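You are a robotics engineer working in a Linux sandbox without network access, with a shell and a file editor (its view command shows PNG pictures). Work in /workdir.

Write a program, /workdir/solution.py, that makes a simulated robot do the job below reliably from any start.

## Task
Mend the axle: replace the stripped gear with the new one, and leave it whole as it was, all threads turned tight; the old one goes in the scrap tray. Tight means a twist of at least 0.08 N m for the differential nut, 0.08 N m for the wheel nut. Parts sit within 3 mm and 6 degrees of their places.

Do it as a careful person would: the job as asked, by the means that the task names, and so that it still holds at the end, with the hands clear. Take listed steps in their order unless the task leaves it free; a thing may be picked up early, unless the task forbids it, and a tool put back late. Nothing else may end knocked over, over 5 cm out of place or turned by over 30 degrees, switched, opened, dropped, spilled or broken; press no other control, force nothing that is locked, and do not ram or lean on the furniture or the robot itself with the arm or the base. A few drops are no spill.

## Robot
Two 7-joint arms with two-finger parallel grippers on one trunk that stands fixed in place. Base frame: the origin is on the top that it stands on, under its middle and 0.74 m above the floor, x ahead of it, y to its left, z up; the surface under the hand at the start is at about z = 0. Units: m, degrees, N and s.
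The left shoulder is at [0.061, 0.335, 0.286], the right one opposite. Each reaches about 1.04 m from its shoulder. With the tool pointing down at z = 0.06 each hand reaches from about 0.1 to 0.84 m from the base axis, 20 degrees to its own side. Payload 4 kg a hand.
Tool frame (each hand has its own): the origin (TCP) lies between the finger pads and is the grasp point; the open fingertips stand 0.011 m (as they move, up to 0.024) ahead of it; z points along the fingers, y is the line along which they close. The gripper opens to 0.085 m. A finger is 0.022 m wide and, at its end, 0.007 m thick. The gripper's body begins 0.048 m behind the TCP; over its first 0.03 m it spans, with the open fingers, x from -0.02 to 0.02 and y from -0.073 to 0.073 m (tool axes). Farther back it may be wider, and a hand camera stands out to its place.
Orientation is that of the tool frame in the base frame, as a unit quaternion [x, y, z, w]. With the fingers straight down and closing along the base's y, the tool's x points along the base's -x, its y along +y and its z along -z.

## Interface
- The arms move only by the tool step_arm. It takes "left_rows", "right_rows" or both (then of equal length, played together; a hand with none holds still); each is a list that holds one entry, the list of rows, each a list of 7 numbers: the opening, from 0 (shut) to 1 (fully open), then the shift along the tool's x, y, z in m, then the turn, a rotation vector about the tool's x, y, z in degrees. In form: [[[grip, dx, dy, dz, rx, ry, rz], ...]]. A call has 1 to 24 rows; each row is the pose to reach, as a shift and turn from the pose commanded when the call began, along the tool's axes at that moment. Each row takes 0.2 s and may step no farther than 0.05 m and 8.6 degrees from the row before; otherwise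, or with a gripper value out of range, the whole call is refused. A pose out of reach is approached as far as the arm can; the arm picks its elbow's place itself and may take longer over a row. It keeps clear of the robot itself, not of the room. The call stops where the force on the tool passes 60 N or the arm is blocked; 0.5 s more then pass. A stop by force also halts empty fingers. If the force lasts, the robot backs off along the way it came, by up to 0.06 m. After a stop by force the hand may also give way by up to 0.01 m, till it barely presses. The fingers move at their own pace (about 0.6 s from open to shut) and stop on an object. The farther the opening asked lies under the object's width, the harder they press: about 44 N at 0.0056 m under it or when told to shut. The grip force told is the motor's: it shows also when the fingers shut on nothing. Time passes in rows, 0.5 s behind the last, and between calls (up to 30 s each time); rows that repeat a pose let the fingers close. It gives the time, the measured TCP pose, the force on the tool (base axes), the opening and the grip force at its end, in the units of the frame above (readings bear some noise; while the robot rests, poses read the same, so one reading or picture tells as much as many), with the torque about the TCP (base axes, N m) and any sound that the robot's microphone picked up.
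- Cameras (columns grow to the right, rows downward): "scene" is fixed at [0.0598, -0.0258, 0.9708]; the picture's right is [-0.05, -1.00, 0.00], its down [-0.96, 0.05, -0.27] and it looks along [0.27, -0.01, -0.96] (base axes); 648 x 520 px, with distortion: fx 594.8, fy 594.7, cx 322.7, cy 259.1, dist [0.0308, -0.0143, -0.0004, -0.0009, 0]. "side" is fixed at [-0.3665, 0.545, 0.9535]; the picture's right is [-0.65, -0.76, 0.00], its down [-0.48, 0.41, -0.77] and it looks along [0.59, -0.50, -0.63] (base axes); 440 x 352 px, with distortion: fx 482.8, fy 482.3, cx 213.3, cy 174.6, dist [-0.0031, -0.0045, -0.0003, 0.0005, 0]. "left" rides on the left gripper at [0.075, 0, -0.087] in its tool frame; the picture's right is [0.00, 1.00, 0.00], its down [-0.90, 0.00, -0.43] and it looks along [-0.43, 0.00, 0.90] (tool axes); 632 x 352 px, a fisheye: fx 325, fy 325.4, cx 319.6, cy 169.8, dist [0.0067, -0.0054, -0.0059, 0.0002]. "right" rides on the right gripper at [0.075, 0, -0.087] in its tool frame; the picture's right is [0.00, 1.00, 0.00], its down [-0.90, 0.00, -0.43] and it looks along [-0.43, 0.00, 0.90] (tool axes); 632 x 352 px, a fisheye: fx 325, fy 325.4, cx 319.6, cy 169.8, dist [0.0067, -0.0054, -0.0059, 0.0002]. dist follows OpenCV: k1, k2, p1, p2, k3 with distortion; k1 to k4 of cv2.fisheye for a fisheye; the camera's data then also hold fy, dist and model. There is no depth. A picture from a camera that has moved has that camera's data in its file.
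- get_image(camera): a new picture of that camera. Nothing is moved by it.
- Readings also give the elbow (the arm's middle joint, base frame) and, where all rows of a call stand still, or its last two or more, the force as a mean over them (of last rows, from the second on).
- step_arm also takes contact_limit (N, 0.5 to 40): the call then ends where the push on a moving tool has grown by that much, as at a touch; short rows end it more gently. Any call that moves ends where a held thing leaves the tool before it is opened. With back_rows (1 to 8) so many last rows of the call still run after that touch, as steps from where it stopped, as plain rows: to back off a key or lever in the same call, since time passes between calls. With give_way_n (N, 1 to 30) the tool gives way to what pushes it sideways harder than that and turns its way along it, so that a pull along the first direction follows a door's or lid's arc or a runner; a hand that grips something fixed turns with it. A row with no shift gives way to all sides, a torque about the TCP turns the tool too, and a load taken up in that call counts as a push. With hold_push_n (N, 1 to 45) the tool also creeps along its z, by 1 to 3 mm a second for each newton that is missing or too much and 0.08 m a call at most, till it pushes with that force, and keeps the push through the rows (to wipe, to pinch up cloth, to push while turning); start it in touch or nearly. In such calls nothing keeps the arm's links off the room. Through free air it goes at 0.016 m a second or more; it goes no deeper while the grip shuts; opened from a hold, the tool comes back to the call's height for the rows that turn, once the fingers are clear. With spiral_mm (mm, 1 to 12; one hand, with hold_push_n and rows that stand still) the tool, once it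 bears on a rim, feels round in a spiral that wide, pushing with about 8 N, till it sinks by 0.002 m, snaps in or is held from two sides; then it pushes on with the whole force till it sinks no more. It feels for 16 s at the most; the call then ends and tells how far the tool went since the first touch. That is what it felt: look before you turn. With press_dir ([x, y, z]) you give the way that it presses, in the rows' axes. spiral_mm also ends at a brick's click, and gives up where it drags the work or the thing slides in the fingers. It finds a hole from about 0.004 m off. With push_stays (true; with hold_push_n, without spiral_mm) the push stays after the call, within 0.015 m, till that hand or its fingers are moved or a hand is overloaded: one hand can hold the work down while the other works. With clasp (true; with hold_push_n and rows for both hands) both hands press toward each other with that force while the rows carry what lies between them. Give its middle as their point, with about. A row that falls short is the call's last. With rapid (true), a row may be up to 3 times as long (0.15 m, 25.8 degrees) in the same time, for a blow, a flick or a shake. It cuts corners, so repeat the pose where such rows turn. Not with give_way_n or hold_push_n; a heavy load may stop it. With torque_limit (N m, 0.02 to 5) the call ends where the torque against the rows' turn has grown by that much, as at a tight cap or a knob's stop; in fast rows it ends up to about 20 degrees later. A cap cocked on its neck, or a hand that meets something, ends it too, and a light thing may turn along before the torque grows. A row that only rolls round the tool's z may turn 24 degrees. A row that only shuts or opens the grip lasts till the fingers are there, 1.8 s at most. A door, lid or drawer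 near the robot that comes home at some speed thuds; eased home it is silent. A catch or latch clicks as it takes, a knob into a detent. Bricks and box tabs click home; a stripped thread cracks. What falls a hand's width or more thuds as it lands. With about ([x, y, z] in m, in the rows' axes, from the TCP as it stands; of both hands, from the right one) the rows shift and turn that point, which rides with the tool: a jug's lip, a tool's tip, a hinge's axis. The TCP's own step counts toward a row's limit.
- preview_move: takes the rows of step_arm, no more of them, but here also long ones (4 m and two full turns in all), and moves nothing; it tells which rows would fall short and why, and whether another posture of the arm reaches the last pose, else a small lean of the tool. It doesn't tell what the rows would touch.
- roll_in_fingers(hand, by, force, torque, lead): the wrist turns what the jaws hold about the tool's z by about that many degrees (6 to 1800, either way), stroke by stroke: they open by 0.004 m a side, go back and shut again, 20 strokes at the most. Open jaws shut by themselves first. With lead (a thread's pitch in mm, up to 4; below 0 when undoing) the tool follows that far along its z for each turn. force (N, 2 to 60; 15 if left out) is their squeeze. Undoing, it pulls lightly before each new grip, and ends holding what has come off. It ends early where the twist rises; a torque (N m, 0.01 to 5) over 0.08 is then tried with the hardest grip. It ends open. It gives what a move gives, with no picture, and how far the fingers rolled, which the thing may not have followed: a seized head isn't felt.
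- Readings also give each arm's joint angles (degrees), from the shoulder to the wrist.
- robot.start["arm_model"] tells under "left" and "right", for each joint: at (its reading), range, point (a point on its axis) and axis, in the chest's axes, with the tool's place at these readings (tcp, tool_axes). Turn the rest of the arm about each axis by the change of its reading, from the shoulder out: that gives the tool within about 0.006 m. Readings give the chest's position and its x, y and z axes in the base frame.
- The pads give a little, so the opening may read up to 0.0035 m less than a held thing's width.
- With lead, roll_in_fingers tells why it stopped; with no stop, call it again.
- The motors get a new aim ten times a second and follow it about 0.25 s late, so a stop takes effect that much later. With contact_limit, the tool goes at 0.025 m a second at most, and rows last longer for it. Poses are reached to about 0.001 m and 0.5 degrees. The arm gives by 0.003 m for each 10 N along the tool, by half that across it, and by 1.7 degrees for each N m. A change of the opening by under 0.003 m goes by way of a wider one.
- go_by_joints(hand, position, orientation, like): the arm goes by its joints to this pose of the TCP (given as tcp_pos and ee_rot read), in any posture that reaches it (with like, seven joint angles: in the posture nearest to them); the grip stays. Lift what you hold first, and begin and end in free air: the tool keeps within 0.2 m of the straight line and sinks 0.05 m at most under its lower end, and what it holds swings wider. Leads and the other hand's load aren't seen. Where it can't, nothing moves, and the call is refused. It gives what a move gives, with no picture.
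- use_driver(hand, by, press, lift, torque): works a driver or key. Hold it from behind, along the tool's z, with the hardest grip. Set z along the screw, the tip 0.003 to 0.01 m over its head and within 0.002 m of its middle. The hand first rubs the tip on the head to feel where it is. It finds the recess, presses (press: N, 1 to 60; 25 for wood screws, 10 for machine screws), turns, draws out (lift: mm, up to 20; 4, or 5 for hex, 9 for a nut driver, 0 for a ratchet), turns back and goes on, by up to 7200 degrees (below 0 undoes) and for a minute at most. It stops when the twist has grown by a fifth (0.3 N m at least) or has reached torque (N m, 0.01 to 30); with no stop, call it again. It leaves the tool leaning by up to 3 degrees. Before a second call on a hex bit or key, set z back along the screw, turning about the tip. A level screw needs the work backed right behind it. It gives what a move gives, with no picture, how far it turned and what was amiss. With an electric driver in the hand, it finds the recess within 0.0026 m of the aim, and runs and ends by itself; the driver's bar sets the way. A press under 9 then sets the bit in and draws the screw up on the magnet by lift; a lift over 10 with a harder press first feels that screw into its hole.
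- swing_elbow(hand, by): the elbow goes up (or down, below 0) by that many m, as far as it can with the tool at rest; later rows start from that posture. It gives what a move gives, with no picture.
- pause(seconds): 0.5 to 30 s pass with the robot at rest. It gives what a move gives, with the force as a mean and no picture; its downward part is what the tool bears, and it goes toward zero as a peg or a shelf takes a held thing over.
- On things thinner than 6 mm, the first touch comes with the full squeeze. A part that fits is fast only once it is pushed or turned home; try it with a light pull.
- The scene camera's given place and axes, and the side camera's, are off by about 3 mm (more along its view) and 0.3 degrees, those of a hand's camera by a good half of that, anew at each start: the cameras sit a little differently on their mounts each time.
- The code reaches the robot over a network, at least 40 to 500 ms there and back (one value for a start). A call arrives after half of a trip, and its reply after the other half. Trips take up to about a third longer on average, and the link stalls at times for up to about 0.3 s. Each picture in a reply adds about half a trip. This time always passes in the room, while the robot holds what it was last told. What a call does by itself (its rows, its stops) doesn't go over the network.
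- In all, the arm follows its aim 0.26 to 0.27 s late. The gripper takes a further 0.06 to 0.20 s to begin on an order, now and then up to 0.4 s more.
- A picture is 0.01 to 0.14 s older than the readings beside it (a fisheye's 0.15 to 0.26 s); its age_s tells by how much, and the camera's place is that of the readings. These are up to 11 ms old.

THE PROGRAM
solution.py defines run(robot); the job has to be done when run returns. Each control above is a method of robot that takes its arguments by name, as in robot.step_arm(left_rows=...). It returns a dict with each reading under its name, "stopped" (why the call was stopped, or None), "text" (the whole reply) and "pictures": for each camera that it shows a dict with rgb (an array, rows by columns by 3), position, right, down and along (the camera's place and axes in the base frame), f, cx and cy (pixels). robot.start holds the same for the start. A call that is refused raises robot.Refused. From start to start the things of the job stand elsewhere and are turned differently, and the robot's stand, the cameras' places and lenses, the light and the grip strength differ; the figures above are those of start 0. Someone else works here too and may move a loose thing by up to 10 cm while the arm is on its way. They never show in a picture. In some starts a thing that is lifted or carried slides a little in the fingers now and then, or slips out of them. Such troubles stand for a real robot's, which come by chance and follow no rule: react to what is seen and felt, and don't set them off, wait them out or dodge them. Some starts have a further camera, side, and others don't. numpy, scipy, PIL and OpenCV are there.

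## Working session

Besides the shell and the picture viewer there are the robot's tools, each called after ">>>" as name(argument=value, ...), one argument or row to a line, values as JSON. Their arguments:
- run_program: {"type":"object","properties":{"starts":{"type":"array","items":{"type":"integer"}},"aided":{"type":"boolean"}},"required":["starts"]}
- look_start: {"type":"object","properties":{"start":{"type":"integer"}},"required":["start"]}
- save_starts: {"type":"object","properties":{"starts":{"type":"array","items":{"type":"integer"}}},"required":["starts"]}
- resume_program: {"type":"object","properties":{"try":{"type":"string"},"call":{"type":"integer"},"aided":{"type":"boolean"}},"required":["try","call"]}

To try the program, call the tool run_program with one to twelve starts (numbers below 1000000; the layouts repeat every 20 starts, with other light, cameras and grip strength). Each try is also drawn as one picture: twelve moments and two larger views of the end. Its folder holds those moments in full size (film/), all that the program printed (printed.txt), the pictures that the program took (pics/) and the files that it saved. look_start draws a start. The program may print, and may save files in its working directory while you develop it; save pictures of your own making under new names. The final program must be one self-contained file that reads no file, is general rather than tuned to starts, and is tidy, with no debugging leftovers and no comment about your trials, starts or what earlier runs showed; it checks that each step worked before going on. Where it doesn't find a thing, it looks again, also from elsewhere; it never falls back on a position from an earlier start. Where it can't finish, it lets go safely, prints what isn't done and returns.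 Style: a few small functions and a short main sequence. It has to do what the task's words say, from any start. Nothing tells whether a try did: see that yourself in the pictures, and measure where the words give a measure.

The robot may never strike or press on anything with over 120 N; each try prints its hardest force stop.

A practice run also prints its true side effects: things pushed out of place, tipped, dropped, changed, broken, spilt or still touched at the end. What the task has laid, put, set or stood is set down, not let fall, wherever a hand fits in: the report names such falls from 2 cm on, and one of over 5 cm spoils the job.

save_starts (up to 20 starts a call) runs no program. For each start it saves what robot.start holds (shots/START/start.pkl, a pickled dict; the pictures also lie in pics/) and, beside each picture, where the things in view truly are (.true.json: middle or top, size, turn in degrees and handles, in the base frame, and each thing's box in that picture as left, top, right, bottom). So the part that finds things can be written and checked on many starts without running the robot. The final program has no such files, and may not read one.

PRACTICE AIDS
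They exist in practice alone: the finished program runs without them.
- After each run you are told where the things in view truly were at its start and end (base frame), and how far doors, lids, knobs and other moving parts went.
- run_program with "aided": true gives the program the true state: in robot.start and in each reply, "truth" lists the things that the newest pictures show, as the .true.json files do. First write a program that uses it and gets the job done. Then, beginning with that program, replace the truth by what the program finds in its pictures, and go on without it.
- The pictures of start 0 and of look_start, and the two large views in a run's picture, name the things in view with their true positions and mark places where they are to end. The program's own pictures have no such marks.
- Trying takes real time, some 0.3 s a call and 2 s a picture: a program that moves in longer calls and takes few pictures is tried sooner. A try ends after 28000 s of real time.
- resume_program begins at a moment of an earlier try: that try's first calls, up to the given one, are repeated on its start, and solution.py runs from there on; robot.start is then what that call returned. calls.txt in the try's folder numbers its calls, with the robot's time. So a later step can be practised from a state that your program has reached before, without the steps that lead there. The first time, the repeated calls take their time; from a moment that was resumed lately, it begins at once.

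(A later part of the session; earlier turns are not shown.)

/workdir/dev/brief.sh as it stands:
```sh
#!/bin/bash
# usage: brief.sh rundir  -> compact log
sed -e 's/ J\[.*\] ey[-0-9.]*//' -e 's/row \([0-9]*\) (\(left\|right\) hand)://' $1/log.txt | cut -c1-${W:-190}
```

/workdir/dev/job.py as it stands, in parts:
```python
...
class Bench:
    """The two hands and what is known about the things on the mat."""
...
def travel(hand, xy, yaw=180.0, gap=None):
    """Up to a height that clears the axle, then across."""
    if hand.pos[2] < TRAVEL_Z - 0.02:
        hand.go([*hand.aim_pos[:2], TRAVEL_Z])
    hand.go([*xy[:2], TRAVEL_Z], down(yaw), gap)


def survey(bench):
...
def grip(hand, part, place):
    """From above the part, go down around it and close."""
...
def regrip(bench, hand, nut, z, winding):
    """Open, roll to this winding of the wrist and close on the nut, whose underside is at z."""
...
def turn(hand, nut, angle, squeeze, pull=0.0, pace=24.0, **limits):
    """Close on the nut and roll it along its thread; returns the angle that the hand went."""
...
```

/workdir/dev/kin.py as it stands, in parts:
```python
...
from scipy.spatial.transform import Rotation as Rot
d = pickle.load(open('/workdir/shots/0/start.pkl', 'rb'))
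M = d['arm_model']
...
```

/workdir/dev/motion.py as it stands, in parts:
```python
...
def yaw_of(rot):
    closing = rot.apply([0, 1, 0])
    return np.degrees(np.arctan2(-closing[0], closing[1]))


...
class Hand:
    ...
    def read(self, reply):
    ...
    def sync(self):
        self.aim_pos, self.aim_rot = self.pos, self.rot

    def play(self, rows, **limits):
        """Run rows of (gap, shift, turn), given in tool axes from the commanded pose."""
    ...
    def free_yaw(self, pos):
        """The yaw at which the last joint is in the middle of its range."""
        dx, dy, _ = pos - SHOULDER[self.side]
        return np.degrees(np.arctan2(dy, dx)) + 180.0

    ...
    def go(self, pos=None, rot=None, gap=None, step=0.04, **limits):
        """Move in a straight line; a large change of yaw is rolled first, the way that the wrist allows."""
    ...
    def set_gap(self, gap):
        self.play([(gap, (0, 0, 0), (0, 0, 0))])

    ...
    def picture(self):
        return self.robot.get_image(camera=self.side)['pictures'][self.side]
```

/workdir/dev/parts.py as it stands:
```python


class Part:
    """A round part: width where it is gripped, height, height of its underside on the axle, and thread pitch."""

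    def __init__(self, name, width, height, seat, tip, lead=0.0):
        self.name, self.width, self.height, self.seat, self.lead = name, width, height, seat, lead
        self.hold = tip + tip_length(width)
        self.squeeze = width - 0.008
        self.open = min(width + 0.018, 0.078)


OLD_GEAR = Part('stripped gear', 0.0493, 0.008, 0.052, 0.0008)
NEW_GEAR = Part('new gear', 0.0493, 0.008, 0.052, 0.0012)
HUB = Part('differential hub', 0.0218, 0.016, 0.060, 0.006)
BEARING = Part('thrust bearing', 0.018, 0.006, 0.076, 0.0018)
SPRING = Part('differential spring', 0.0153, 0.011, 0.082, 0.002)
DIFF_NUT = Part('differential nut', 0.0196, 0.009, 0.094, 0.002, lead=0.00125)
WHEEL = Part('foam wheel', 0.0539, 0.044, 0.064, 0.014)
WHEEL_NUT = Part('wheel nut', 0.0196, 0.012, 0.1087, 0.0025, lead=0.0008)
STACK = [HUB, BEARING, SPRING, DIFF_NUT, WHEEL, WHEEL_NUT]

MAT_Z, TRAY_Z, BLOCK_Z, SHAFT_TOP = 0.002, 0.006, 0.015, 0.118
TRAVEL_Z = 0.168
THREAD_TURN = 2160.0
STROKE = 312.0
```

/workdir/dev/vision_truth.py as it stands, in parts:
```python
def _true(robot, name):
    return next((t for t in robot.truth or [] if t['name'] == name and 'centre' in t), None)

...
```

```bash
cd /workdir; cat > /tmp/exp.py <<'EOF'

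def run(robot):
    bench = Bench(robot); survey(bench); H = bench.hand; nut = WHEEL_NUT
    place = np.array([*bench.axle, nut.seat])
    travel(H, place, H.free_yaw(place) + 100, nut.open)
    grip(H, nut, place); H.load = None
    def pause(s):
        H.read(robot.pause(seconds=s)); return H.twist
    def gf(): return H.reply['left_gripper_force']
    print('squeeze', gf()); H.set_gap(nut.squeeze); print('again', gf()); H.set_gap(0); print('shut', gf()); H.set_gap(0); print('shut again', gf())
    pause(2); print('paused', gf())
    H.set_gap(nut.open); H.set_gap(0); print('shut from open', gf())
    for s in (0.5, 2):
        v = [pause(s) for _ in range(8)]; print('pause', s, v, round(np.std(v), 3))
    v = []
    for _ in range(8):
        H.play([(0, (0, 0, 0), (0, 0, 0))] * 6); v.append(H.twist)
    print('still rows', v, round(np.std(v), 3))
    print('undo curve')
    v = []
    for k in range(8):
        H.play([(0, (0, 0, 0), (0, 0, -2.5))] * 2); v.append((round(yaw_of(H.rot), 1), round(np.mean([H.twist] + [pause(0.5) for _ in range(3)]), 2), gf()))
    print(v); print(_true(robot, 'wheel nut'))
    print('do curve')
    v = []
    for k in range(34):
        H.play([(0, (0, 0, 0), (0, 0, 2.5))] * 2); v.append((round(yaw_of(H.rot), 1), round(np.mean([H.twist] + [pause(0.5) for _ in range(3)]), 2), gf()))
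        if k % 4 == 3: H.picture(); v.append(_true(robot, 'wheel nut')['yaw'])
    print(v)
    for lim in (0.08, 0.10, 0.12, 0.14, 0.16, 0.2):
        out = []
        for k in range(3):
            regrip(bench, H, nut, nut.seat, 60 + 10 * k)
            H.set_gap(0)
            a = turn(H, nut, 44, 0, pace=2, torque_limit=lim)
            out.append((round(a), bool(H.stopped), H.twist, gf()))
        H.picture()
        print('limit', lim, out, _true(robot, 'wheel nut')['yaw'])
    H.set_gap(nut.open)
    r = robot.roll_in_fingers(hand='left', by=60, force=60, torque=0.15, lead=0.8); H.read(r); H.sync(); H.aim_gap = H.gap
    print([l for l in r['text'].split('\n') if not l.startswith(('left_', 'right_'))])
    H.picture(); print(_true(robot, 'wheel nut')['yaw'])
    H.go([*bench.axle, 0.2])
EOF
cat dev/motion.py dev/parts.py dev/vision_truth.py dev/job.py /tmp/exp.py dev/wrap.py > solution.py
```

```text
(no output)
```

>>> run_program(
  starts=[7,17],
  aided=true,
)

```text
start 7: the program ran to its end; ended at 364 s after 278 calls; force stops 0; side effects: none; picture: runs/017_start7/film.png
truly, at the start (base frame, m): new gear middle [0.248, 0.205, 0.019], turned -90.0 degrees; foam wheel middle [0.233, 0.04, 0.086], turned -90.0 degrees; wheel nut middle [0.233, 0.04, 0.115], turned -90.0 degrees; stripped gear middle [0.233, 0.04, 0.056], turned -90.0 degrees; scrap tray top [0.227, -0.165, 0.006], turned 108.0 degrees; leaflet middle [0.538, 0.072, 0.133], turned -90.0 degrees; scrap tray middle [0.227, -0.165, 0.013], turned -72.0 degrees
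truly, at the end (base frame, m): new gear middle [0.248, 0.205, 0.019], turned -90.0 degrees; foam wheel middle [0.233, 0.04, 0.086], turned -90.0 degrees; wheel nut middle [0.233, 0.04, 0.115], turned -90.0 degrees; stripped gear middle [0.233, 0.04, 0.056], turned -90.0 degrees; scrap tray top [0.227, -0.165, 0.006], turned 108.0 degrees; scrap tray middle [0.227, -0.165, 0.013], turned -72.0 degrees; leaflet middle [0.538, 0.072, 0.133], turned -90.0 degrees; small bearing carrier middle [0.26, 0.43, 0.008], turned -90.0 degrees
.233, 0.04, 0.115], 'size': [0.02, 0.02, 0.012], 'yaw': -90.0, 'tilt': 0, 'foot_top_z': [0.109, 0.121]}
do curve
[(np.float64(-121.7), np.float64(0.05), 24.5), (np.float64(-124.5), np.float64(0.05), 24.5), (np.float64(-126.8), np.float64(0.04), 25.1), (np.float64(-129.3), np.float64(-0.03), 25.0), -78.0, (np.float64(-131.8), np.float64(0.02), 24.7), (np.float64(-134.4), np.float64(0.06), 25.0), (np.float64(-136.9), np.float64(0.07), 24.4), (np.float64(-139.1), np.float64(0.09), 25.1), -82.0, (np.float64(-141.8), np.float64(0.09), 24.6), (np.float64(-144.3), np.float64(0.06), 24.5), (np.float64(-146.6), np.float64(0.04), 24.9), (np.float64(-149.3), np.float64(0.09), 24.9), -89.0, (np.float64(-151.8), np.float64(0.05), 24.3), (np.float64(-154.3), np.float64(0.06), 24.6), (np.float64(-156.8), np.float64(0.09), 24.8), (np.float64(-159.2), np.float64(0.09), 24.6), -90.0, (np.float64(-161.9), np.float64(0.03), 24.9), (np.float64(-164.4), np.float64(-0.0), 24.7), (np.float64(-166.6), np.float64(0.08), 25.0), (np.float64(-169.2), np.float64(0.14), 24.5), -90.0, (np.float64(-171.9), np.float64(0.12), 24.4), (np.float64(-174.2), np.float64(0.11), 24.9), (np.float64(-176.8), np.float64(0.09), 24.6), (np.float64(-179.1), np.float64(0.08), 24.3), -90.0,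 (np.float64(178.4), np.float64(0.03), 24.1), (np.float64(175.9), np.float64(0.02), 25.1), (np.float64(173.0), np.float64(-0.03), 24.8), (np.float64(170.5), np.float64(0.03), 24.5), -90.0, (np.float64(168.3), np.float64(0.06), 24.9), (np.float64(165.6), np.float64(0.04), 24.7), (np.float64(163.4), np.float64(0.06), 25.0), (np.float64(160.8), np.float64(0.05), 24.5), -90.0, (np.float64(158.3), np.float64(0.09), 25.1), (np.float64(155.7), np.float64(0.08), 24.6)]
limit 0.08 [(1, True, -0.11, 24.5), (1, True, -0.07, 24.5), (1, True, -0.07, 24.7)] -89.0
limit 0.1 [(1, True, -0.15, 24.7), (0, True, -0.09, 24.9), (1, True, -0.13, 24.5)] -89.0
limit 0.12 [(0, True, -0.12, 25.0), (1, True, -0.08, 25.1), (1, True, -0.11, 24.6)] -89.0
limit 0.14 [(12, True, -0.07, 24.5), (2, True, -0.08, 24.9), (3, True, -0.09, 25.1)] -89.0
limit 0.16 [(15, True, -0.02, 24.5), (1, True, -0.06, 24.9), (7, True, -0.06, 25.2)] -90.0
limit 0.2 [(36, True, -0.05, 25.5), (2, True, -0.06, 25.0), (11, True, -0.04, 24.9)] -90.0
['clock: 363.1', 'chest position: [0.0, 0.0001, 0.2858]', 'chest axes: [[1.0, 0.0, 0.0], [0.0, 1.0, 0.0], [0.0, 0.0, 1.0]]', 'fingers rolled: 2.0', 'strokes: 2', 'stopped: the twist at the wrist rose to the torque asked for']
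-90.0

start 17: the program ran to its end; ended at 385 s after 282 calls; force stops 0; side effects: none; picture: runs/017_start17/film.png
truly, at the start (base frame, m): new gear middle [0.298, 0.155, 0.019], turned -90.0 degrees; foam wheel middle [0.283, -0.01, 0.086], turned -90.0 degrees; wheel nut middle [0.283, -0.01, 0.115], turned -90.0 degrees; stripped gear middle [0.283, -0.01, 0.056], turned -90.0 degrees; scrap tray top [0.412, -0.153, 0.006], turned 89.0 degrees; scrap tray middle [0.412, -0.153, 0.013], turned -91.0 degrees; leaflet middle [0.597, 0.061, 0.133], turned -92.0 degrees
truly, at the end (base frame, m): new gear middle [0.298, 0.155, 0.019], turned -90.0 degrees; foam wheel middle [0.283, -0.01, 0.086], turned -90.0 degrees; wheel nut middle [0.283, -0.01, 0.115], turned -90.0 degrees; stripped gear middle [0.283, -0.01, 0.056], turned -90.0 degrees; scrap tray top [0.412, -0.153, 0.006], turned 89.0 degrees; scrap tray middle [0.412, -0.153, 0.013], turned -91.0 degrees; leaflet middle [0.597, 0.061, 0.133], turned -92.0 degrees; small bearing carrier middle [0.31, 0.38, 0.008], turned -90.0 degrees
0.283, -0.01, 0.115], 'size': [0.02, 0.02, 0.012], 'yaw': -90.0, 'tilt': 0, 'foot_top_z': [0.109, 0.121]}
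do curve
[(np.float64(-119.5), np.float64(0.04), 36.9), (np.float64(-122.0), np.float64(0.04), 36.8), (np.float64(-124.6), np.float64(0.04), 37.8), (np.float64(-127.0), np.float64(0.01), 36.0), -81.0, (np.float64(-129.7), np.float64(0.09), 36.6), (np.float64(-132.1), np.float64(0.1), 36.8), (np.float64(-134.6), np.float64(0.01), 36.8), (np.float64(-136.9), np.float64(-0.01), 36.5), -89.0, (np.float64(-139.8), np.float64(-0.04), 37.0), (np.float64(-142.1), np.float64(-0.02), 37.4), (np.float64(-144.5), np.float64(0.06), 36.4), (np.float64(-146.9), np.float64(0.07), 36.2), -89.0, (np.float64(-149.1), np.float64(0.14), 37.1), (np.float64(-151.8), np.float64(0.14), 36.4), (np.float64(-154.3), np.float64(0.08), 36.6), (np.float64(-157.0), np.float64(0.09), 36.3), -90.0, (np.float64(-159.3), np.float64(0.02), 36.9), (np.float64(-162.1), np.float64(0.04), 37.1), (np.float64(-164.3), np.float64(0.03), 36.9), (np.float64(-167.0), np.float64(0.09), 36.7), -90.0, (np.float64(-169.2), np.float64(0.15), 36.8), (np.float64(-171.6), np.float64(0.13), 36.6), (np.float64(-174.4), np.float64(0.11), 37.4), (np.float64(-177.0), np.float64(0.12), 37.2), -90.0, (np.float64(-179.3), np.float64(0.1), 36.7), (np.float64(178.2), np.float64(0.08), 37.0), (np.float64(175.6), np.float64(0.09), 36.2), (np.float64(173.0), np.float64(-0.06), 36.6), -90.0, (np.float64(170.6), np.float64(0.06), 36.7), (np.float64(167.9), np.float64(0.07), 36.4), (np.float64(165.6), np.float64(0.08), 36.4), (np.float64(163.1), np.float64(0.05), 37.0), -90.0, (np.float64(160.4), np.float64(0.04), 36.7), (np.float64(157.9), np.float64(0.16), 37.2)]
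limit 0.08 [(1, True, -0.11, 37.6), (0, True, -0.1, 36.7), (0, True, -0.04, 36.5)] -88.0
limit 0.1 [(1, True, -0.11, 36.7), (2, True, -0.12, 36.8), (0, True, -0.13, 37.0)] -88.0
limit 0.12 [(1, True, -0.12, 37.1), (2, True, -0.1, 36.7), (0, True, -0.1, 36.9)] -89.0
limit 0.14 [(1, True, -0.13, 37.4), (2, True, -0.12, 37.0), (1, True, -0.05, 36.2)] -89.0
limit 0.16 [(2, True, -0.13, 37.2), (3, True, -0.1, 37.3), (1, True, -0.04, 37.0)] -89.0
limit 0.2 [(19, True, -0.05, 37.2), (44, False, 0.1, 36.3), (11, True, -0.08, 36.6)] -90.0
['clock: 383.3', 'chest position: [-0.0002, 0.0002, 0.286]', 'chest axes: [[1.0, 0.0, 0.0], [0.0, 1.0, 0.0], [0.0, 0.0, 1.0]]', 'fingers rolled: 2.0', 'strokes: 2', 'stopped: the twist at the wrist rose to the torque asked for']
-90.0
```

```bash
cd /workdir; for d in runs/017*; do echo == $d; sed 's/np.float64//g' $d/printed.txt; done
```

```text
== runs/017_start17
squeeze 36.6
again 36.6
shut 36.8
shut again 36.6
paused 36.6
shut from open 36.9
pause 0.5 [-0.02, 0.0, -0.03, -0.01, 0.01, 0.0, -0.02, 0.01] 0.014
pause 2 [-0.03, -0.01, -0.03, -0.08, -0.08, -0.02, 0.0, -0.04] 0.028
still rows [-0.05, -0.04, -0.01, -0.06, 0.0, -0.01, -0.01, -0.04] 0.021
undo curve
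[((-134.8), (-0.08), 37.2), ((-132.7), (-0.06), 36.5), ((-130.1), (-0.08), 36.4), ((-127.3), (-0.12), 37.3), ((-124.8), (-0.05), 37.3), ((-122.3), (-0.06), 36.5), ((-119.8), (-0.07), 36.7), ((-117.3), (-0.05), 36.7)]
{'name': 'wheel nut', 'centre': [0.283, -0.01, 0.115], 'size': [0.02, 0.02, 0.012], 'yaw': -90.0, 'tilt': 0, 'foot_top_z': [0.109, 0.121]}
do curve
[((-119.5), (0.04), 36.9), ((-122.0), (0.04), 36.8), ((-124.6), (0.04), 37.8), ((-127.0), (0.01), 36.0), -81.0, ((-129.7), (0.09), 36.6), ((-132.1), (0.1), 36.8), ((-134.6), (0.01), 36.8), ((-136.9), (-0.01), 36.5), -89.0, ((-139.8), (-0.04), 37.0), ((-142.1), (-0.02), 37.4), ((-144.5), (0.06), 36.4), ((-146.9), (0.07), 36.2), -89.0, ((-149.1), (0.14), 37.1), ((-151.8), (0.14), 36.4), ((-154.3), (0.08), 36.6), ((-157.0), (0.09), 36.3), -90.0, ((-159.3), (0.02), 36.9), ((-162.1), (0.04), 37.1), ((-164.3), (0.03), 36.9), ((-167.0), (0.09), 36.7), -90.0, ((-169.2), (0.15), 36.8), ((-171.6), (0.13), 36.6), ((-174.4), (0.11), 37.4), ((-177.0), (0.12), 37.2), -90.0, ((-179.3), (0.1), 36.7), ((178.2), (0.08), 37.0), ((175.6), (0.09), 36.2), ((173.0), (-0.06), 36.6), -90.0, ((170.6), (0.06), 36.7), ((167.9), (0.07), 36.4), ((165.6), (0.08), 36.4), ((163.1), (0.05), 37.0), -90.0, ((160.4), (0.04), 36.7), ((157.9), (0.16), 37.2)]
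limit 0.08 [(1, True, -0.11, 37.6), (0, True, -0.1, 36.7), (0, True, -0.04, 36.5)] -88.0
limit 0.1 [(1, True, -0.11, 36.7), (2, True, -0.12, 36.8), (0, True, -0.13, 37.0)] -88.0
limit 0.12 [(1, True, -0.12, 37.1), (2, True, -0.1, 36.7), (0, True, -0.1, 36.9)] -89.0
limit 0.14 [(1, True, -0.13, 37.4), (2, True, -0.12, 37.0), (1, True, -0.05, 36.2)] -89.0
limit 0.16 [(2, True, -0.13, 37.2), (3, True, -0.1, 37.3), (1, True, -0.04, 37.0)] -89.0
limit 0.2 [(19, True, -0.05, 37.2), (44, False, 0.1, 36.3), (11, True, -0.08, 36.6)] -90.0
['clock: 383.3', 'chest position: [-0.0002, 0.0002, 0.286]', 'chest axes: [[1.0, 0.0, 0.0], [0.0, 1.0, 0.0], [0.0, 0.0, 1.0]]', 'fingers rolled: 2.0', 'strokes: 2', 'stopped: the twist at the wrist rose to the torque asked for']
-90.0
== runs/017_start7
squeeze 24.7
again 25.5
shut 24.9
shut again 24.6
paused 24.7
shut from open 24.7
pause 0.5 [-0.01, 0.01, -0.04, -0.01, -0.03, 0.02, -0.03, 0.0] 0.02
pause 2 [0.0, 0.0, -0.01, -0.05, -0.03, -0.02, 0.0, -0.03] 0.017
still rows [-0.03, 0.03, 0.0, -0.02, -0.01, 0.02, -0.05, -0.05] 0.028
undo curve
[((-137.2), (-0.12), 24.2), ((-134.9), (-0.12), 25.4), ((-132.2), (-0.12), 24.6), ((-129.7), (-0.08), 24.5), ((-127.3), (-0.06), 25.0), ((-125.0), (-0.09), 24.8), ((-122.1), (-0.08), 24.2), ((-119.6), (-0.04), 24.8)]
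{'name': 'wheel nut', 'centre': [0.233, 0.04, 0.115], 'size': [0.02, 0.02, 0.012], 'yaw': -90.0, 'tilt': 0, 'foot_top_z': [0.109, 0.121]}
do curve
[((-121.7), (0.05), 24.5), ((-124.5), (0.05), 24.5), ((-126.8), (0.04), 25.1), ((-129.3), (-0.03), 25.0), -78.0, ((-131.8), (0.02), 24.7), ((-134.4), (0.06), 25.0), ((-136.9), (0.07), 24.4), ((-139.1), (0.09), 25.1), -82.0, ((-141.8), (0.09), 24.6), ((-144.3), (0.06), 24.5), ((-146.6), (0.04), 24.9), ((-149.3), (0.09), 24.9), -89.0, ((-151.8), (0.05), 24.3), ((-154.3), (0.06), 24.6), ((-156.8), (0.09), 24.8), ((-159.2), (0.09), 24.6), -90.0, ((-161.9), (0.03), 24.9), ((-164.4), (-0.0), 24.7), ((-166.6), (0.08), 25.0), ((-169.2), (0.14), 24.5), -90.0, ((-171.9), (0.12), 24.4), ((-174.2), (0.11), 24.9), ((-176.8), (0.09), 24.6), ((-179.1), (0.08), 24.3), -90.0, ((178.4), (0.03), 24.1), ((175.9), (0.02), 25.1), ((173.0), (-0.03), 24.8), ((170.5), (0.03), 24.5), -90.0, ((168.3), (0.06), 24.9), ((165.6), (0.04), 24.7), ((163.4), (0.06), 25.0), ((160.8), (0.05), 24.5), -90.0, ((158.3), (0.09), 25.1), ((155.7), (0.08), 24.6)]
limit 0.08 [(1, True, -0.11, 24.5), (1, True, -0.07, 24.5), (1, True, -0.07, 24.7)] -89.0
limit 0.1 [(1, True, -0.15, 24.7), (0, True, -0.09, 24.9), (1, True, -0.13, 24.5)] -89.0
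limit 0.12 [(0, True, -0.12, 25.0), (1, True, -0.08, 25.1), (1, True, -0.11, 24.6)] -89.0
limit 0.14 [(12, True, -0.07, 24.5), (2, True, -0.08, 24.9), (3, True, -0.09, 25.1)] -89.0
limit 0.16 [(15, True, -0.02, 24.5), (1, True, -0.06, 24.9), (7, True, -0.06, 25.2)] -90.0
limit 0.2 [(36, True, -0.05, 25.5), (2, True, -0.06, 25.0), (11, True, -0.04, 24.9)] -90.0
['clock: 363.1', 'chest position: [0.0, 0.0001, 0.2858]', 'chest axes: [[1.0, 0.0, 0.0], [0.0, 1.0, 0.0], [0.0, 0.0, 1.0]]', 'fingers rolled: 2.0', 'strokes: 2', 'stopped: the twist at the wrist rose to the torque asked for']
-90.0
```

```bash
cd /workdir; cat > dev/tight.py <<'EOF'
import sys, glob, pickle
for d in sys.argv[1:]:
    out = []; yaw = {}
    for f in sorted(glob.glob(d + '/p*.pkl')):
        p = pickle.load(open(f, 'rb'))
        for t in p['truth'] or []:
            if 'nut' in t['name']:
                if p['tag'] == 'held ' + t['name'] and 'screw' in p['who']: yaw[t['name']] = [t['yaw']]
                elif t['name'] in yaw: yaw[t['name']].append(t['yaw'])
    print(d, {k: (v[0], v[-1], (v[-1] - v[0] + 180) % 360 - 180) for k, v in yaw.items()})
EOF
python3 dev/tight.py runs/014* runs/015* runs/016*
```

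```text
runs/014_start3 {'differential nut': (-47.0, -48.0, -1.0), 'wheel nut': (-54.0, -55.0, -1.0)}
runs/015_start1 {'differential nut': (-76.0, -76.0, 0.0), 'wheel nut': (-76.0, -77.0, -1.0)}
runs/015_start2 {'differential nut': (-68.0, -68.0, 0.0), 'wheel nut': (-67.0, -68.0, -1.0)}
runs/015_start4 {'differential nut': (-67.0, -68.0, -1.0), 'wheel nut': (-66.0, -67.0, -1.0)}
runs/015_start9 {'differential nut': (-63.0, -63.0, 0.0), 'wheel nut': (-62.0, -63.0, -1.0)}
runs/016_start10 {'differential nut': (-73.0, -73.0, 0.0)}
runs/016_start11 {'differential nut': (-68.0, -69.0, -1.0), 'wheel nut': (-67.0, -68.0, -1.0)}
runs/016_start12 {'differential nut': (-72.0, -72.0, 0.0), 'wheel nut': (-74.0, -75.0, -1.0)}
runs/016_start13 {'differential nut': (-68.0, -69.0, -1.0), 'wheel nut': (-68.0, -68.0, 0.0)}
runs/016_start14 {'differential nut': (-72.0, -73.0, -1.0), 'wheel nut': (-73.0, -73.0, 0.0)}
runs/016_start15 {'differential nut': (-82.0, -81.0, 1.0), 'wheel nut': (-83.0, -84.0, -1.0)}
runs/016_start16 {'differential nut': (-74.0, -74.0, 0.0)}
runs/016_start17 {'differential nut': (-70.0, -71.0, -1.0), 'wheel nut': (-68.0, -69.0, -1.0)}
runs/016_start5 {}
runs/016_start6 {'differential nut': (-76.0, -77.0, -1.0), 'wheel nut': (-76.0, -77.0, -1.0)}
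runs/016_start7 {'differential nut': (-75.0, -76.0, -1.0), 'wheel nut': (-84.0, -84.0, 0.0)}
runs/016_start8 {'differential nut': (-68.0, -68.0, 0.0), 'wheel nut': (-69.0, -70.0, -1.0)}
```

```bash
cd /workdir; cat > dev/data.py <<'EOF'
import glob, pickle, numpy as np, cv2, os
def load(pattern='runs/01[4-6]*', tag=None):
    for d in sorted(glob.glob('/workdir/' + pattern)):
        idx = d + '/index.pkl'
        if not os.path.exists(idx):
            pickle.dump([(f, pickle.load(open(f, 'rb'))['tag']) for f in sorted(glob.glob(d + '/p[0-9]*.pkl'))], open(idx, 'wb'))
        for f, t in pickle.load(open(idx, 'rb')):
            if tag is None or (tag(t) if callable(tag) else t.startswith(tag)):
                p = pickle.load(open(f, 'rb')); p['file'] = f; p['run'] = os.path.basename(d); p['id'] = p['run'].split('start')[1] + ':' + os.path.basename(f)[1:-4]
                yield p
def true(p, name):
    return next((t for t in p['truth'] or [] if t['name'] == name and 'centre' in t), None)
def sheet(ims, cols, out='/tmp/m.png', labels=None):
    ims = [np.ascontiguousarray(i) for i in ims]
    if labels:
        for i, l in zip(ims, labels): cv2.putText(i, str(l), (2, 11), 0, 0.4, (255, 255, 0), 1)
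    h = max(i.shape[0] for i in ims); w = max(i.shape[1] for i in ims)
    ims = [cv2.copyMakeBorder(i, 0, h - i.shape[0], 0, w - i.shape[1], 0) for i in ims]
    while len(ims) % cols: ims.append(np.zeros_like(ims[0]))
    cv2.imwrite(out, np.vstack([np.hstack(ims[i:i + cols]) for i in range(0, len(ims), cols)])[:, :, ::-1])
EOF
cd dev; python3 - <<'EOF'
from data import *
names=['wheel nut','differential nut','differential spring','thrust bearing','differential hub']
ims=[];lab=[]
for pre,(y0,y1) in (('set ',(130,220)),('held ',(170,260))):
  for n in names:
    seen=set()
    for p in load(tag=pre+n):
        if p['run'] in seen: continue
        seen.add(p['run'])
        ims.append(p['pic']['rgb'][y0:y1,275:365][::-1,::-1]); lab.append(p['id'])
sheet(ims,17,labels=lab)
ims=[];lab=[]
for p in load(tag='survey'):
    ims.append(cv2.resize(p['pic']['rgb'][::-1,::-1],None,fx=.6,fy=.6,interpolation=cv2.INTER_AREA)); lab.append(p['id'])
sheet(ims,4,'/tmp/m2.png',lab)
EOF
```

```text
(no output)
```

View /tmp/m.png

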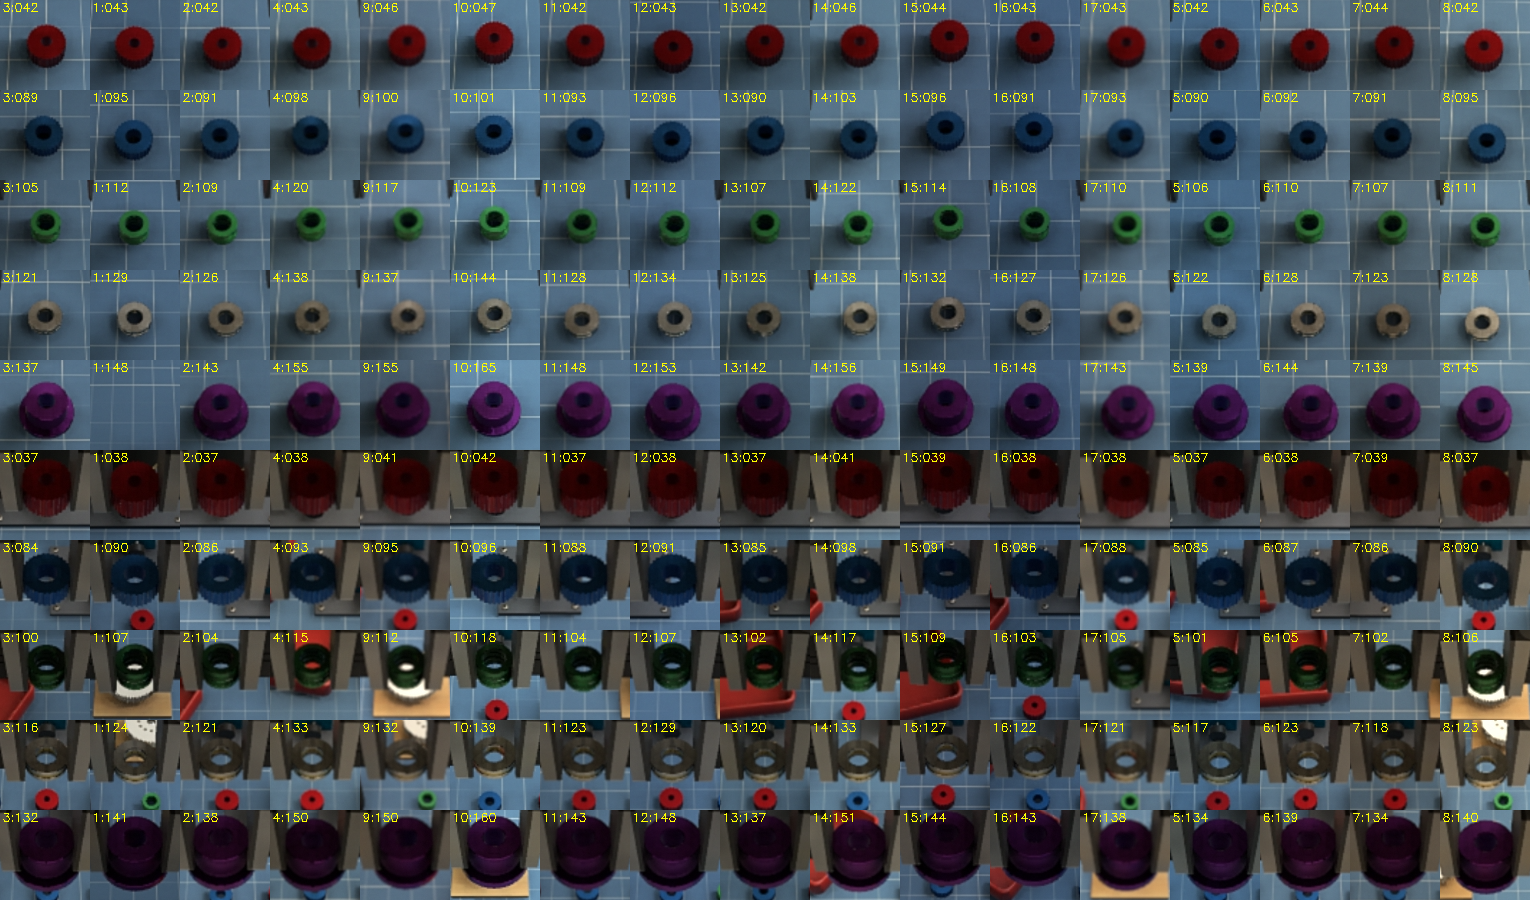

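View /tmp/m2.png

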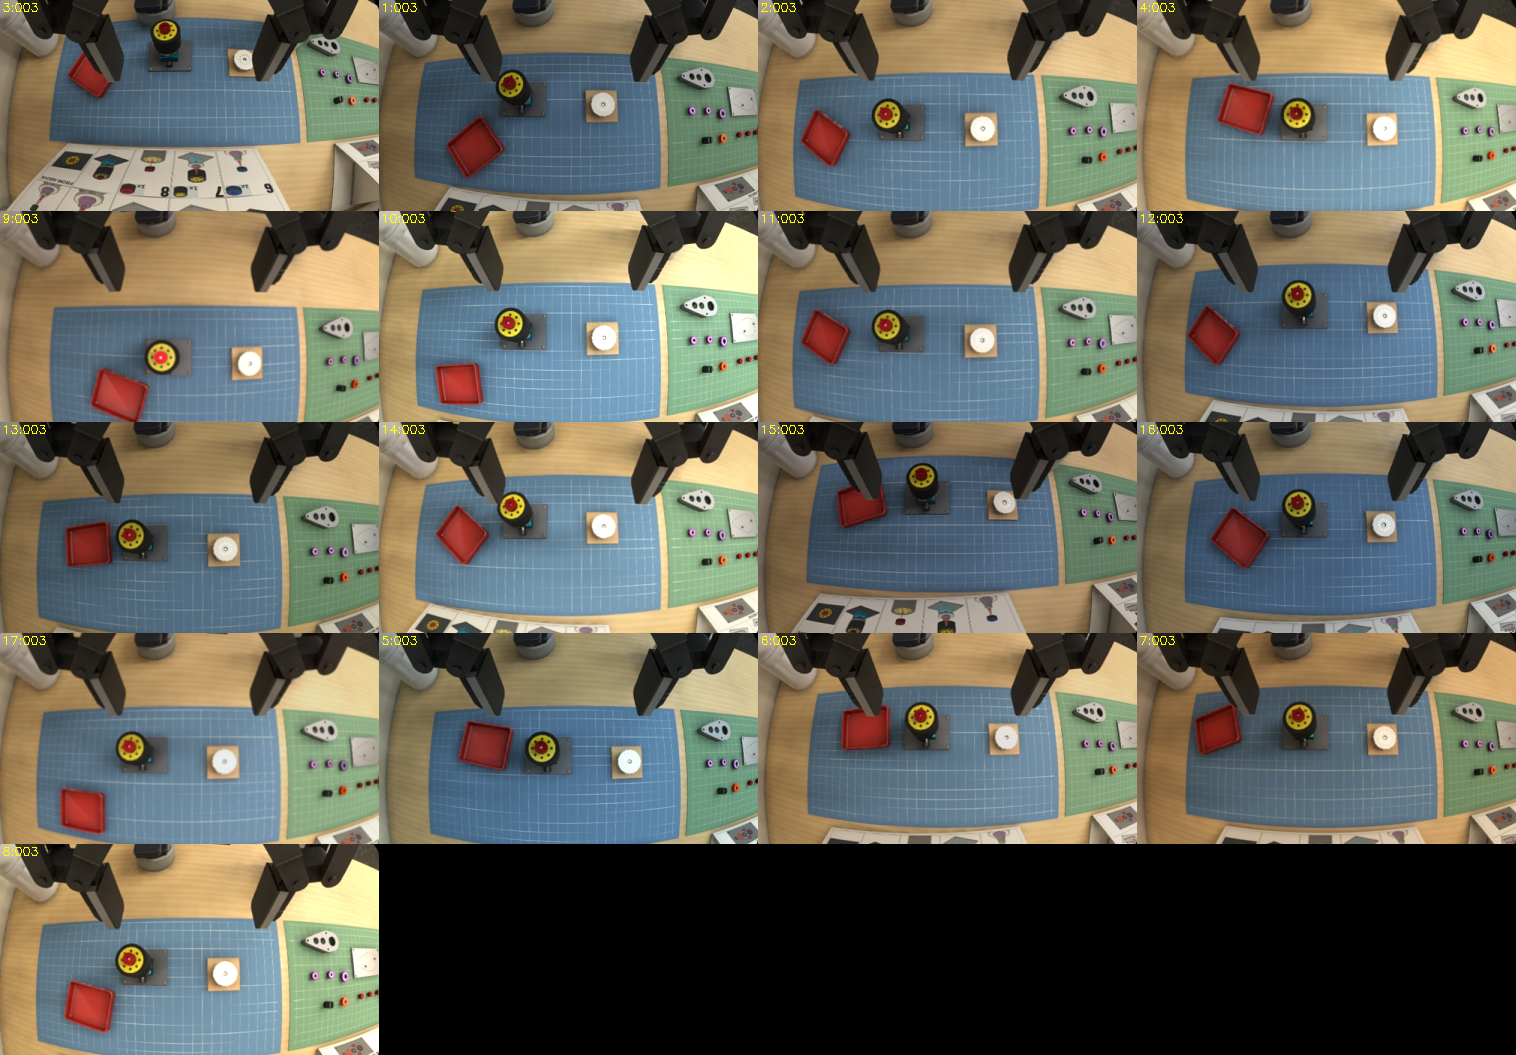

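```bash
cd /workdir; dev/brief.sh runs/015_start1 | grep -B12 -A6 "PIC left set differential hub"; grep "T differential hub" runs/015_start1/log.txt; cd dev; python3 - <<'EOF'
from data import *
ims=[];lab=[]
for p in load('runs/015_start1',tag=lambda t:'hub' in t): ims.append(p['pic']['rgb'][::-1,::-1]); lab.append(p['id']+p['tag'])
for p in load('runs/016_start13',tag=lambda t:t in('far differential hub','near differential hub')): ims.append(p['pic']['rgb'][::-1,::-1]); lab.append(p['id']+p['tag'])
sheet([cv2.resize(i,None,fx=.8,fy=.8,interpolation=cv2.INTER_AREA) for i in ims],3,labels=lab)
EOF
```

```text
138 t295 take_off/lift_off/go L [232.9 -10.   94. ] yaw180 tl[-0.1 -0.1] F[0.0, 0.0, 0.6] Mz0.01 g22.2/32  
139 t297 take_off/lift_off/go L [233.  -10.4 167.1] yaw180 tl[-0.1 -0.1] F[-0.1, 0.4, -0.5] Mz-0.01 g22.2/32  
140 t302 park/travel/go L [ 316.9 -207.4  166.5] yaw180 tl[-0.1 -0.1] F[-0.6, -0.1, 0.1] Mz0.0 g22.2/32  ['left hand out of reach, approached as far as the arm can: row 6 (row 6: the arm wou
141 t302 park/look/picture PIC left held differential hub
        T differential hub [0.317, -0.208, 0.145] yaw -90.0 tilt 0 [0.137, 0.153]
        HELD differential hub [ 0.1  0.6 -0.7] tilt 0
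142 t303 park/set_down/go L [ 316.7 -207.1  166.6] yaw180 tl[-0.1 -0.1] F[0.0, -0.2, -1.0] Mz0.01 g22.2/32  ['left hand out of reach, approached as far as the arm can: row 1 (row 1: the arm 
143 t306 park/set_down/go L [ 318.1 -207.6  155.5] yaw180 tl[-0.1 -0.1] F[-0.1, 0.3, 0.9] Mz-0.01 g22.2/32  ['left hand out of reach, approached as far as the arm can: row 8 (row 8: the arm 
144 t307 park/set_down/go L [ 318.1 -207.6  153.1] yaw180 tl[-0.1 -0.1] F[-0.5, -0.2, -0.3] Mz-0.01 g22.2/32  ['left hand out of reach, approached as far as the arm can: row 3 (row 3: the ar
145 t309 park/set_down/go L [ 318.9 -207.9  148.9] yaw180 tl[-0.1 -0.1] F[0.1, 0.3, -0.1] Mz0.0 g22.2/32  ['left hand out of reach, approached as far as the arm can: row 4 (row 4: the arm wo
146 t311 park/set_down/let_go/set_gap L [ 318.9 -207.9  149. ] yaw180 tl[-0.1 -0.1] F[0.1, 0.2, -0.6] Mz-0.01 g40.1/0  ['heard: thud']
147 t312 park/set_down/go L [ 319.2 -206.9  193.5] yaw180 tl[-0.1 -0.1] F[0.6, 0.7, 0.9] Mz-0.03 g40.1/0  
148 t312 park/set_down/look/picture PIC left set differential hub
        T differential hub [0.319, -0.208, 0.01] yaw -90.0 tilt 0 [0.002, 0.018]
149 t314 take_off/travel/go L [233.9 -11.  167.5] yaw180 tl[0.3 0.2] F[0.0, -0.7, -0.1] Mz0.02 g68.0/0  
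150 t314 take_off/look/picture PIC left axle stripped gear
151 t315 take_off/grip/reach/go L [232.5  -9.8  80.5] yaw180 tl[0.3 0.2] F[-0.2, -0.5, 0.8] Mz0.01 g68.0/0  
152 t316 take_off/grip/go L [234.1 -10.   74.7] yaw180 tl[0.3 0.3] F[-0.2, 0.5, 0.1] Mz0.0 g68.0/0  
153 t317 take_off/grip/reach/go L [234.  -10.   74.7] yaw180 tl[0.3 0.2] F[-0.4, 0.1, -0.1] Mz-0.01 g68.0/0  
        T differential hub [0.233, -0.01, 0.068] yaw -90.0 tilt 0 [0.06, 0.076]
        T differential hub [0.317, -0.208, 0.145] yaw -90.0 tilt 0 [0.137, 0.153]
        T differential hub [0.319, -0.208, 0.01] yaw -90.0 tilt 0 [0.002, 0.018]
        T differential hub [0.235, -0.009, 0.145] yaw -90.0 tilt 0 [0.137, 0.153]
        T differential hub [0.233, -0.009, 0.068] yaw -90.0 tilt 0 [0.06, 0.076]
        T differential hub [0.233, -0.01, 0.068] yaw -91.0 tilt 0 [0.06, 0.076]
```

View /tmp/m.png

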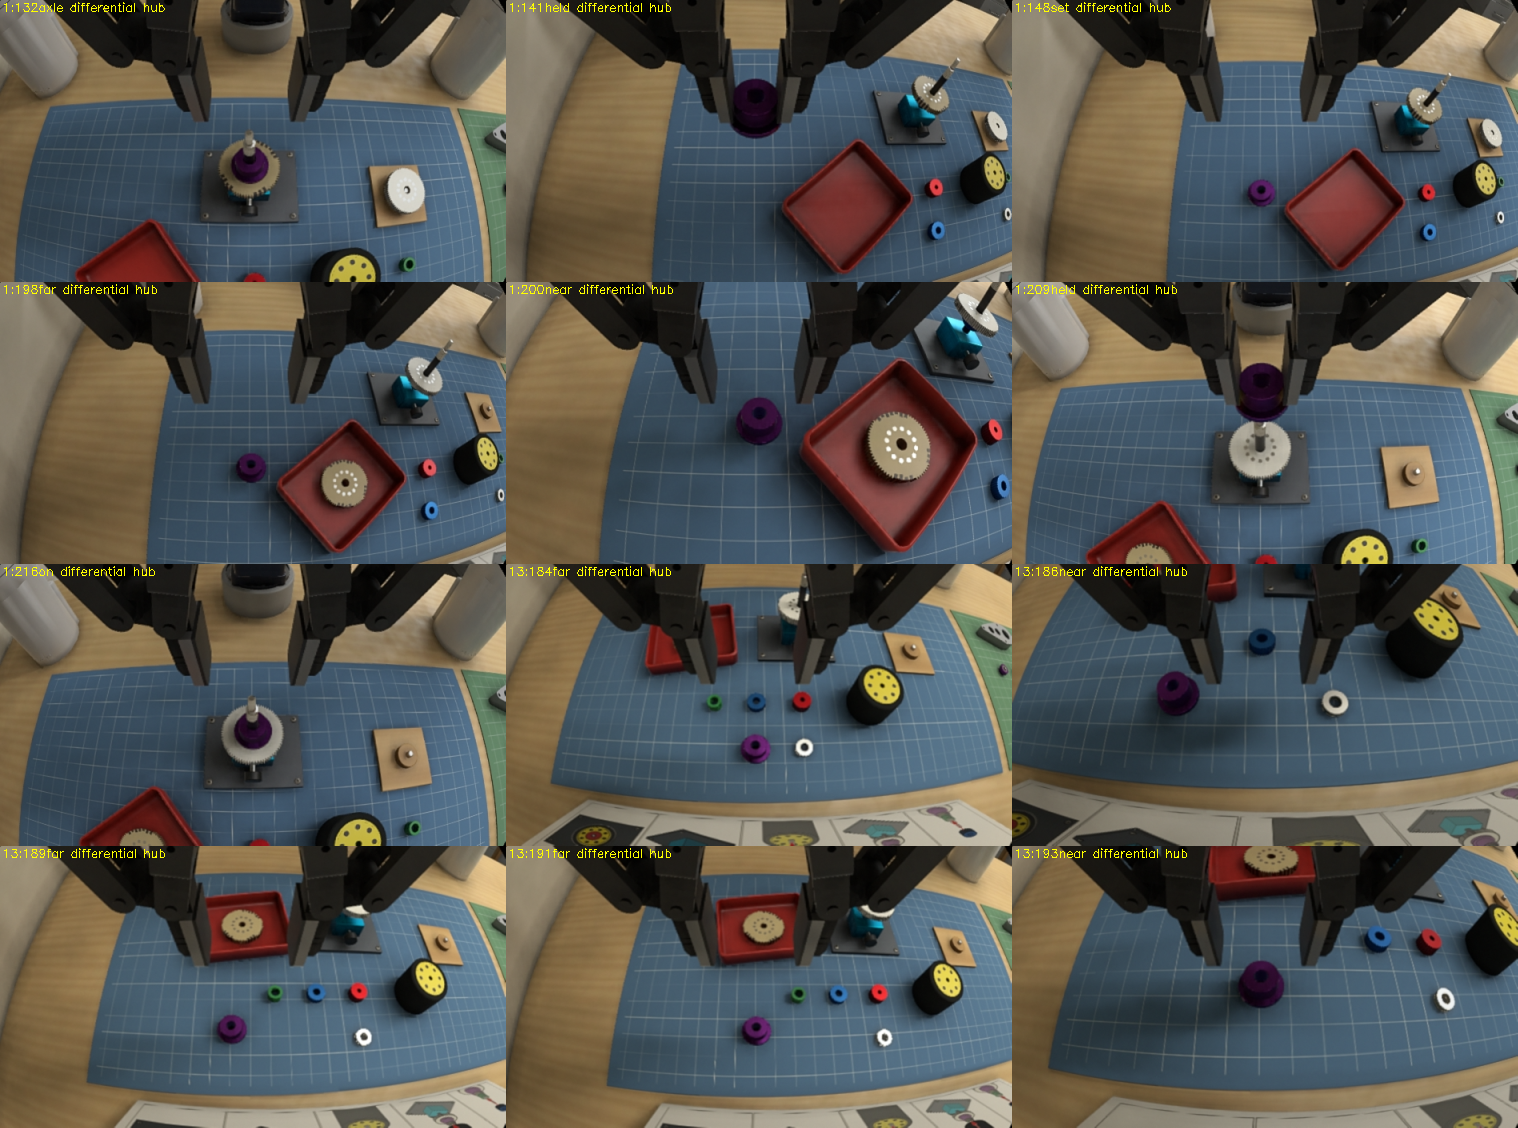

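```bash
cd /workdir; grep -H "\['" runs/01[456]*/log.txt | grep -v "went since" | sed -e 's/ tl\[.*ey[-0-9.]*//' -e 's/runs\/01._//' -e 's/\/log.txt//' | cut -c1-330 | head -30; echo; grep -H "went since" runs/01[456]*/log.txt | sed -e 's/runs\/01._//' -e 's/\/log.txt:\s*/ /' -e 's/ tl\[.*ey[-0-9.]*//' -e 's/row . (.* hand)://' -e 's/it sank and bears again, or is held from two sides/SANK/' -e 's/the .* tool went since the first touch//' | cut -c1-200
```

```text
start1:140 t302 park/travel/go L [ 316.9 -207.4  166.5] yaw180  ['left hand out of reach, approached as far as the arm can: row 6 (row 6: the arm would meet the other arm; short by 0.021 m and 0.0 degrees)']
start1:142 t303 park/set_down/go L [ 316.7 -207.1  166.6] yaw180  ['left hand out of reach, approached as far as the arm can: row 1 (row 1: the arm would meet the other arm; short by 0.03 m and 0.0 degrees)']
start1:143 t306 park/set_down/go L [ 318.1 -207.6  155.5] yaw180  ['left hand out of reach, approached as far as the arm can: row 8 (row 8: the arm would meet the other arm; short by 0.004 m and 0.0 degrees)']
start1:144 t307 park/set_down/go L [ 318.1 -207.6  153.1] yaw180  ['left hand out of reach, approached as far as the arm can: row 3 (row 3: the arm would meet the other arm; short by 0.004 m and 0.0 degrees)']
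start1:145 t309 park/set_down/go L [ 318.9 -207.9  148.9] yaw180  ['left hand out of reach, approached as far as the arm can: row 4 (row 4: the arm would meet the other arm; short by 0.004 m and 0.0 degrees)']
start1:146 t311 park/set_down/let_go/set_gap L [ 318.9 -207.9  149. ] yaw180  ['heard: thud']

start3 175 t387 put_on/slide_down R [132.9  39.4  74.6] yaw-180  SANK [': [0.0006, -0.0004, -0.0001]']
start3 199 t430 put_on/slide_down L [133.2  39.8  90.1] yaw180  SANK [': [0.0008, 0.0, -0.0407]']
start1 213 t414 put_on/slide_down L [232.   -9.2  90.5] yaw180  SANK [': [0.0002, 0.0012, 0.0]']
start2 180 t349 put_on/slide_down L [282.5  -9.9  74.7] yaw180  SANK [': [-0.0005, 0.0007, -0.0486]']
start4 189 t362 put_on/slide_down L [282.4  39.3  74.8] yaw-179  [': [-0.0002, -0.001, -0.0002]']
start9 316 t626 put_on/slide_down L [332.6  39.8  99.2] yaw180  SANK [': [-0.0006, 0.0005, -0.0109]']
start10 206 t449 put_on/slide_down L [283.6 -10.4  74.3] yaw180  SANK [': [0.0005, -0.0009, -0.0002]']
start10 267 t552 put_on/slide_down L [282.1  -9.  106. ] yaw179  SANK [': [-0.0005, 0.0016, -0.0023]']
start11 184 t373 put_on/slide_down L [283.  -10.3  74.5] yaw-180  SANK [': [-0.0008, -0.0007, -0.0487]']
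start11 209 t412 put_on/slide_down L [281.8 -10.1  90.4] yaw180  SANK [': [-0.0006, -0.0004, 0.0001]']
start11 229 t443 put_on/slide_down L [282.8  -9.4 101.4] yaw-180  SANK [': [-0.0007, 0.0008, 0.0]']
start11 322 t622 put_on/slide_down L [282.8  -9.3  98.6] yaw180  SANK [': [-0.0004, 0.0003, 0.0002]']
start14 323 t588 put_on/slide_down L [233.8  -9.4  98.2] yaw-180  SANK [': [-0.001, 0.0009, -0.0113]']
start15 192 t401 put_on/slide_down R [183.   39.5  74.2] yaw179  SANK [': [-0.0005, -0.0002, 0.0]']
start15 219 t451 put_on/slide_down L [183.2  40.1  89. ] yaw180  SANK [': [-0.0004, -0.0005, -0.0005]']
start15 269 t521 put_on/slide_down L [181.7  39.1 106.1] yaw-180  SANK [': [-0.0002, -0.0019, -0.0015]']
start15 359 t708 put_on/slide_down L [181.8  39.7  98.8] yaw-180  SANK [': [0.0001, 0.0002, -0.0109]']
start16 218 t482 put_on/slide_down L [232.9  39.3  89. ] yaw-180  SANK [': [-0.0007, -0.0004, -0.0005]']
start17 185 t381 put_on/slide_down L [283.2 -10.4  73.6] yaw180  [': [-0.0007, -0.0007, -0.0003]']
start17 324 t618 put_on/slide_down L [282.9 -10.1  97.9] yaw180  SANK [': [-0.0002, 0.0006, -0.0111]']
start6 231 t470 put_on/slide_down L [231.2  40.4 102.8] yaw-180  SANK [': [-0.0007, 0.001, -0.0002]']
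start7 197 t386 put_on/slide_down L [233.9  39.8  90.1] yaw-180  SANK [': [-0.0007, -0.0002, -0.0002]']
start7 407 t720 put_on/slide_down L [232.4  40.5  99.2] yaw-180  SANK [': [-0.0001, 0.0008, 0.0001]']
start8 181 t407 put_on/slide_down L [281.9  -9.3  73.6] yaw179  [': [-0.0006, 0.0004, -0.0002]']
start8 305 t648 put_on/slide_down L [283.2  -9.5  98.8] yaw-180  SANK [': [-0.0013, -0.0003, -0.0118]']
```

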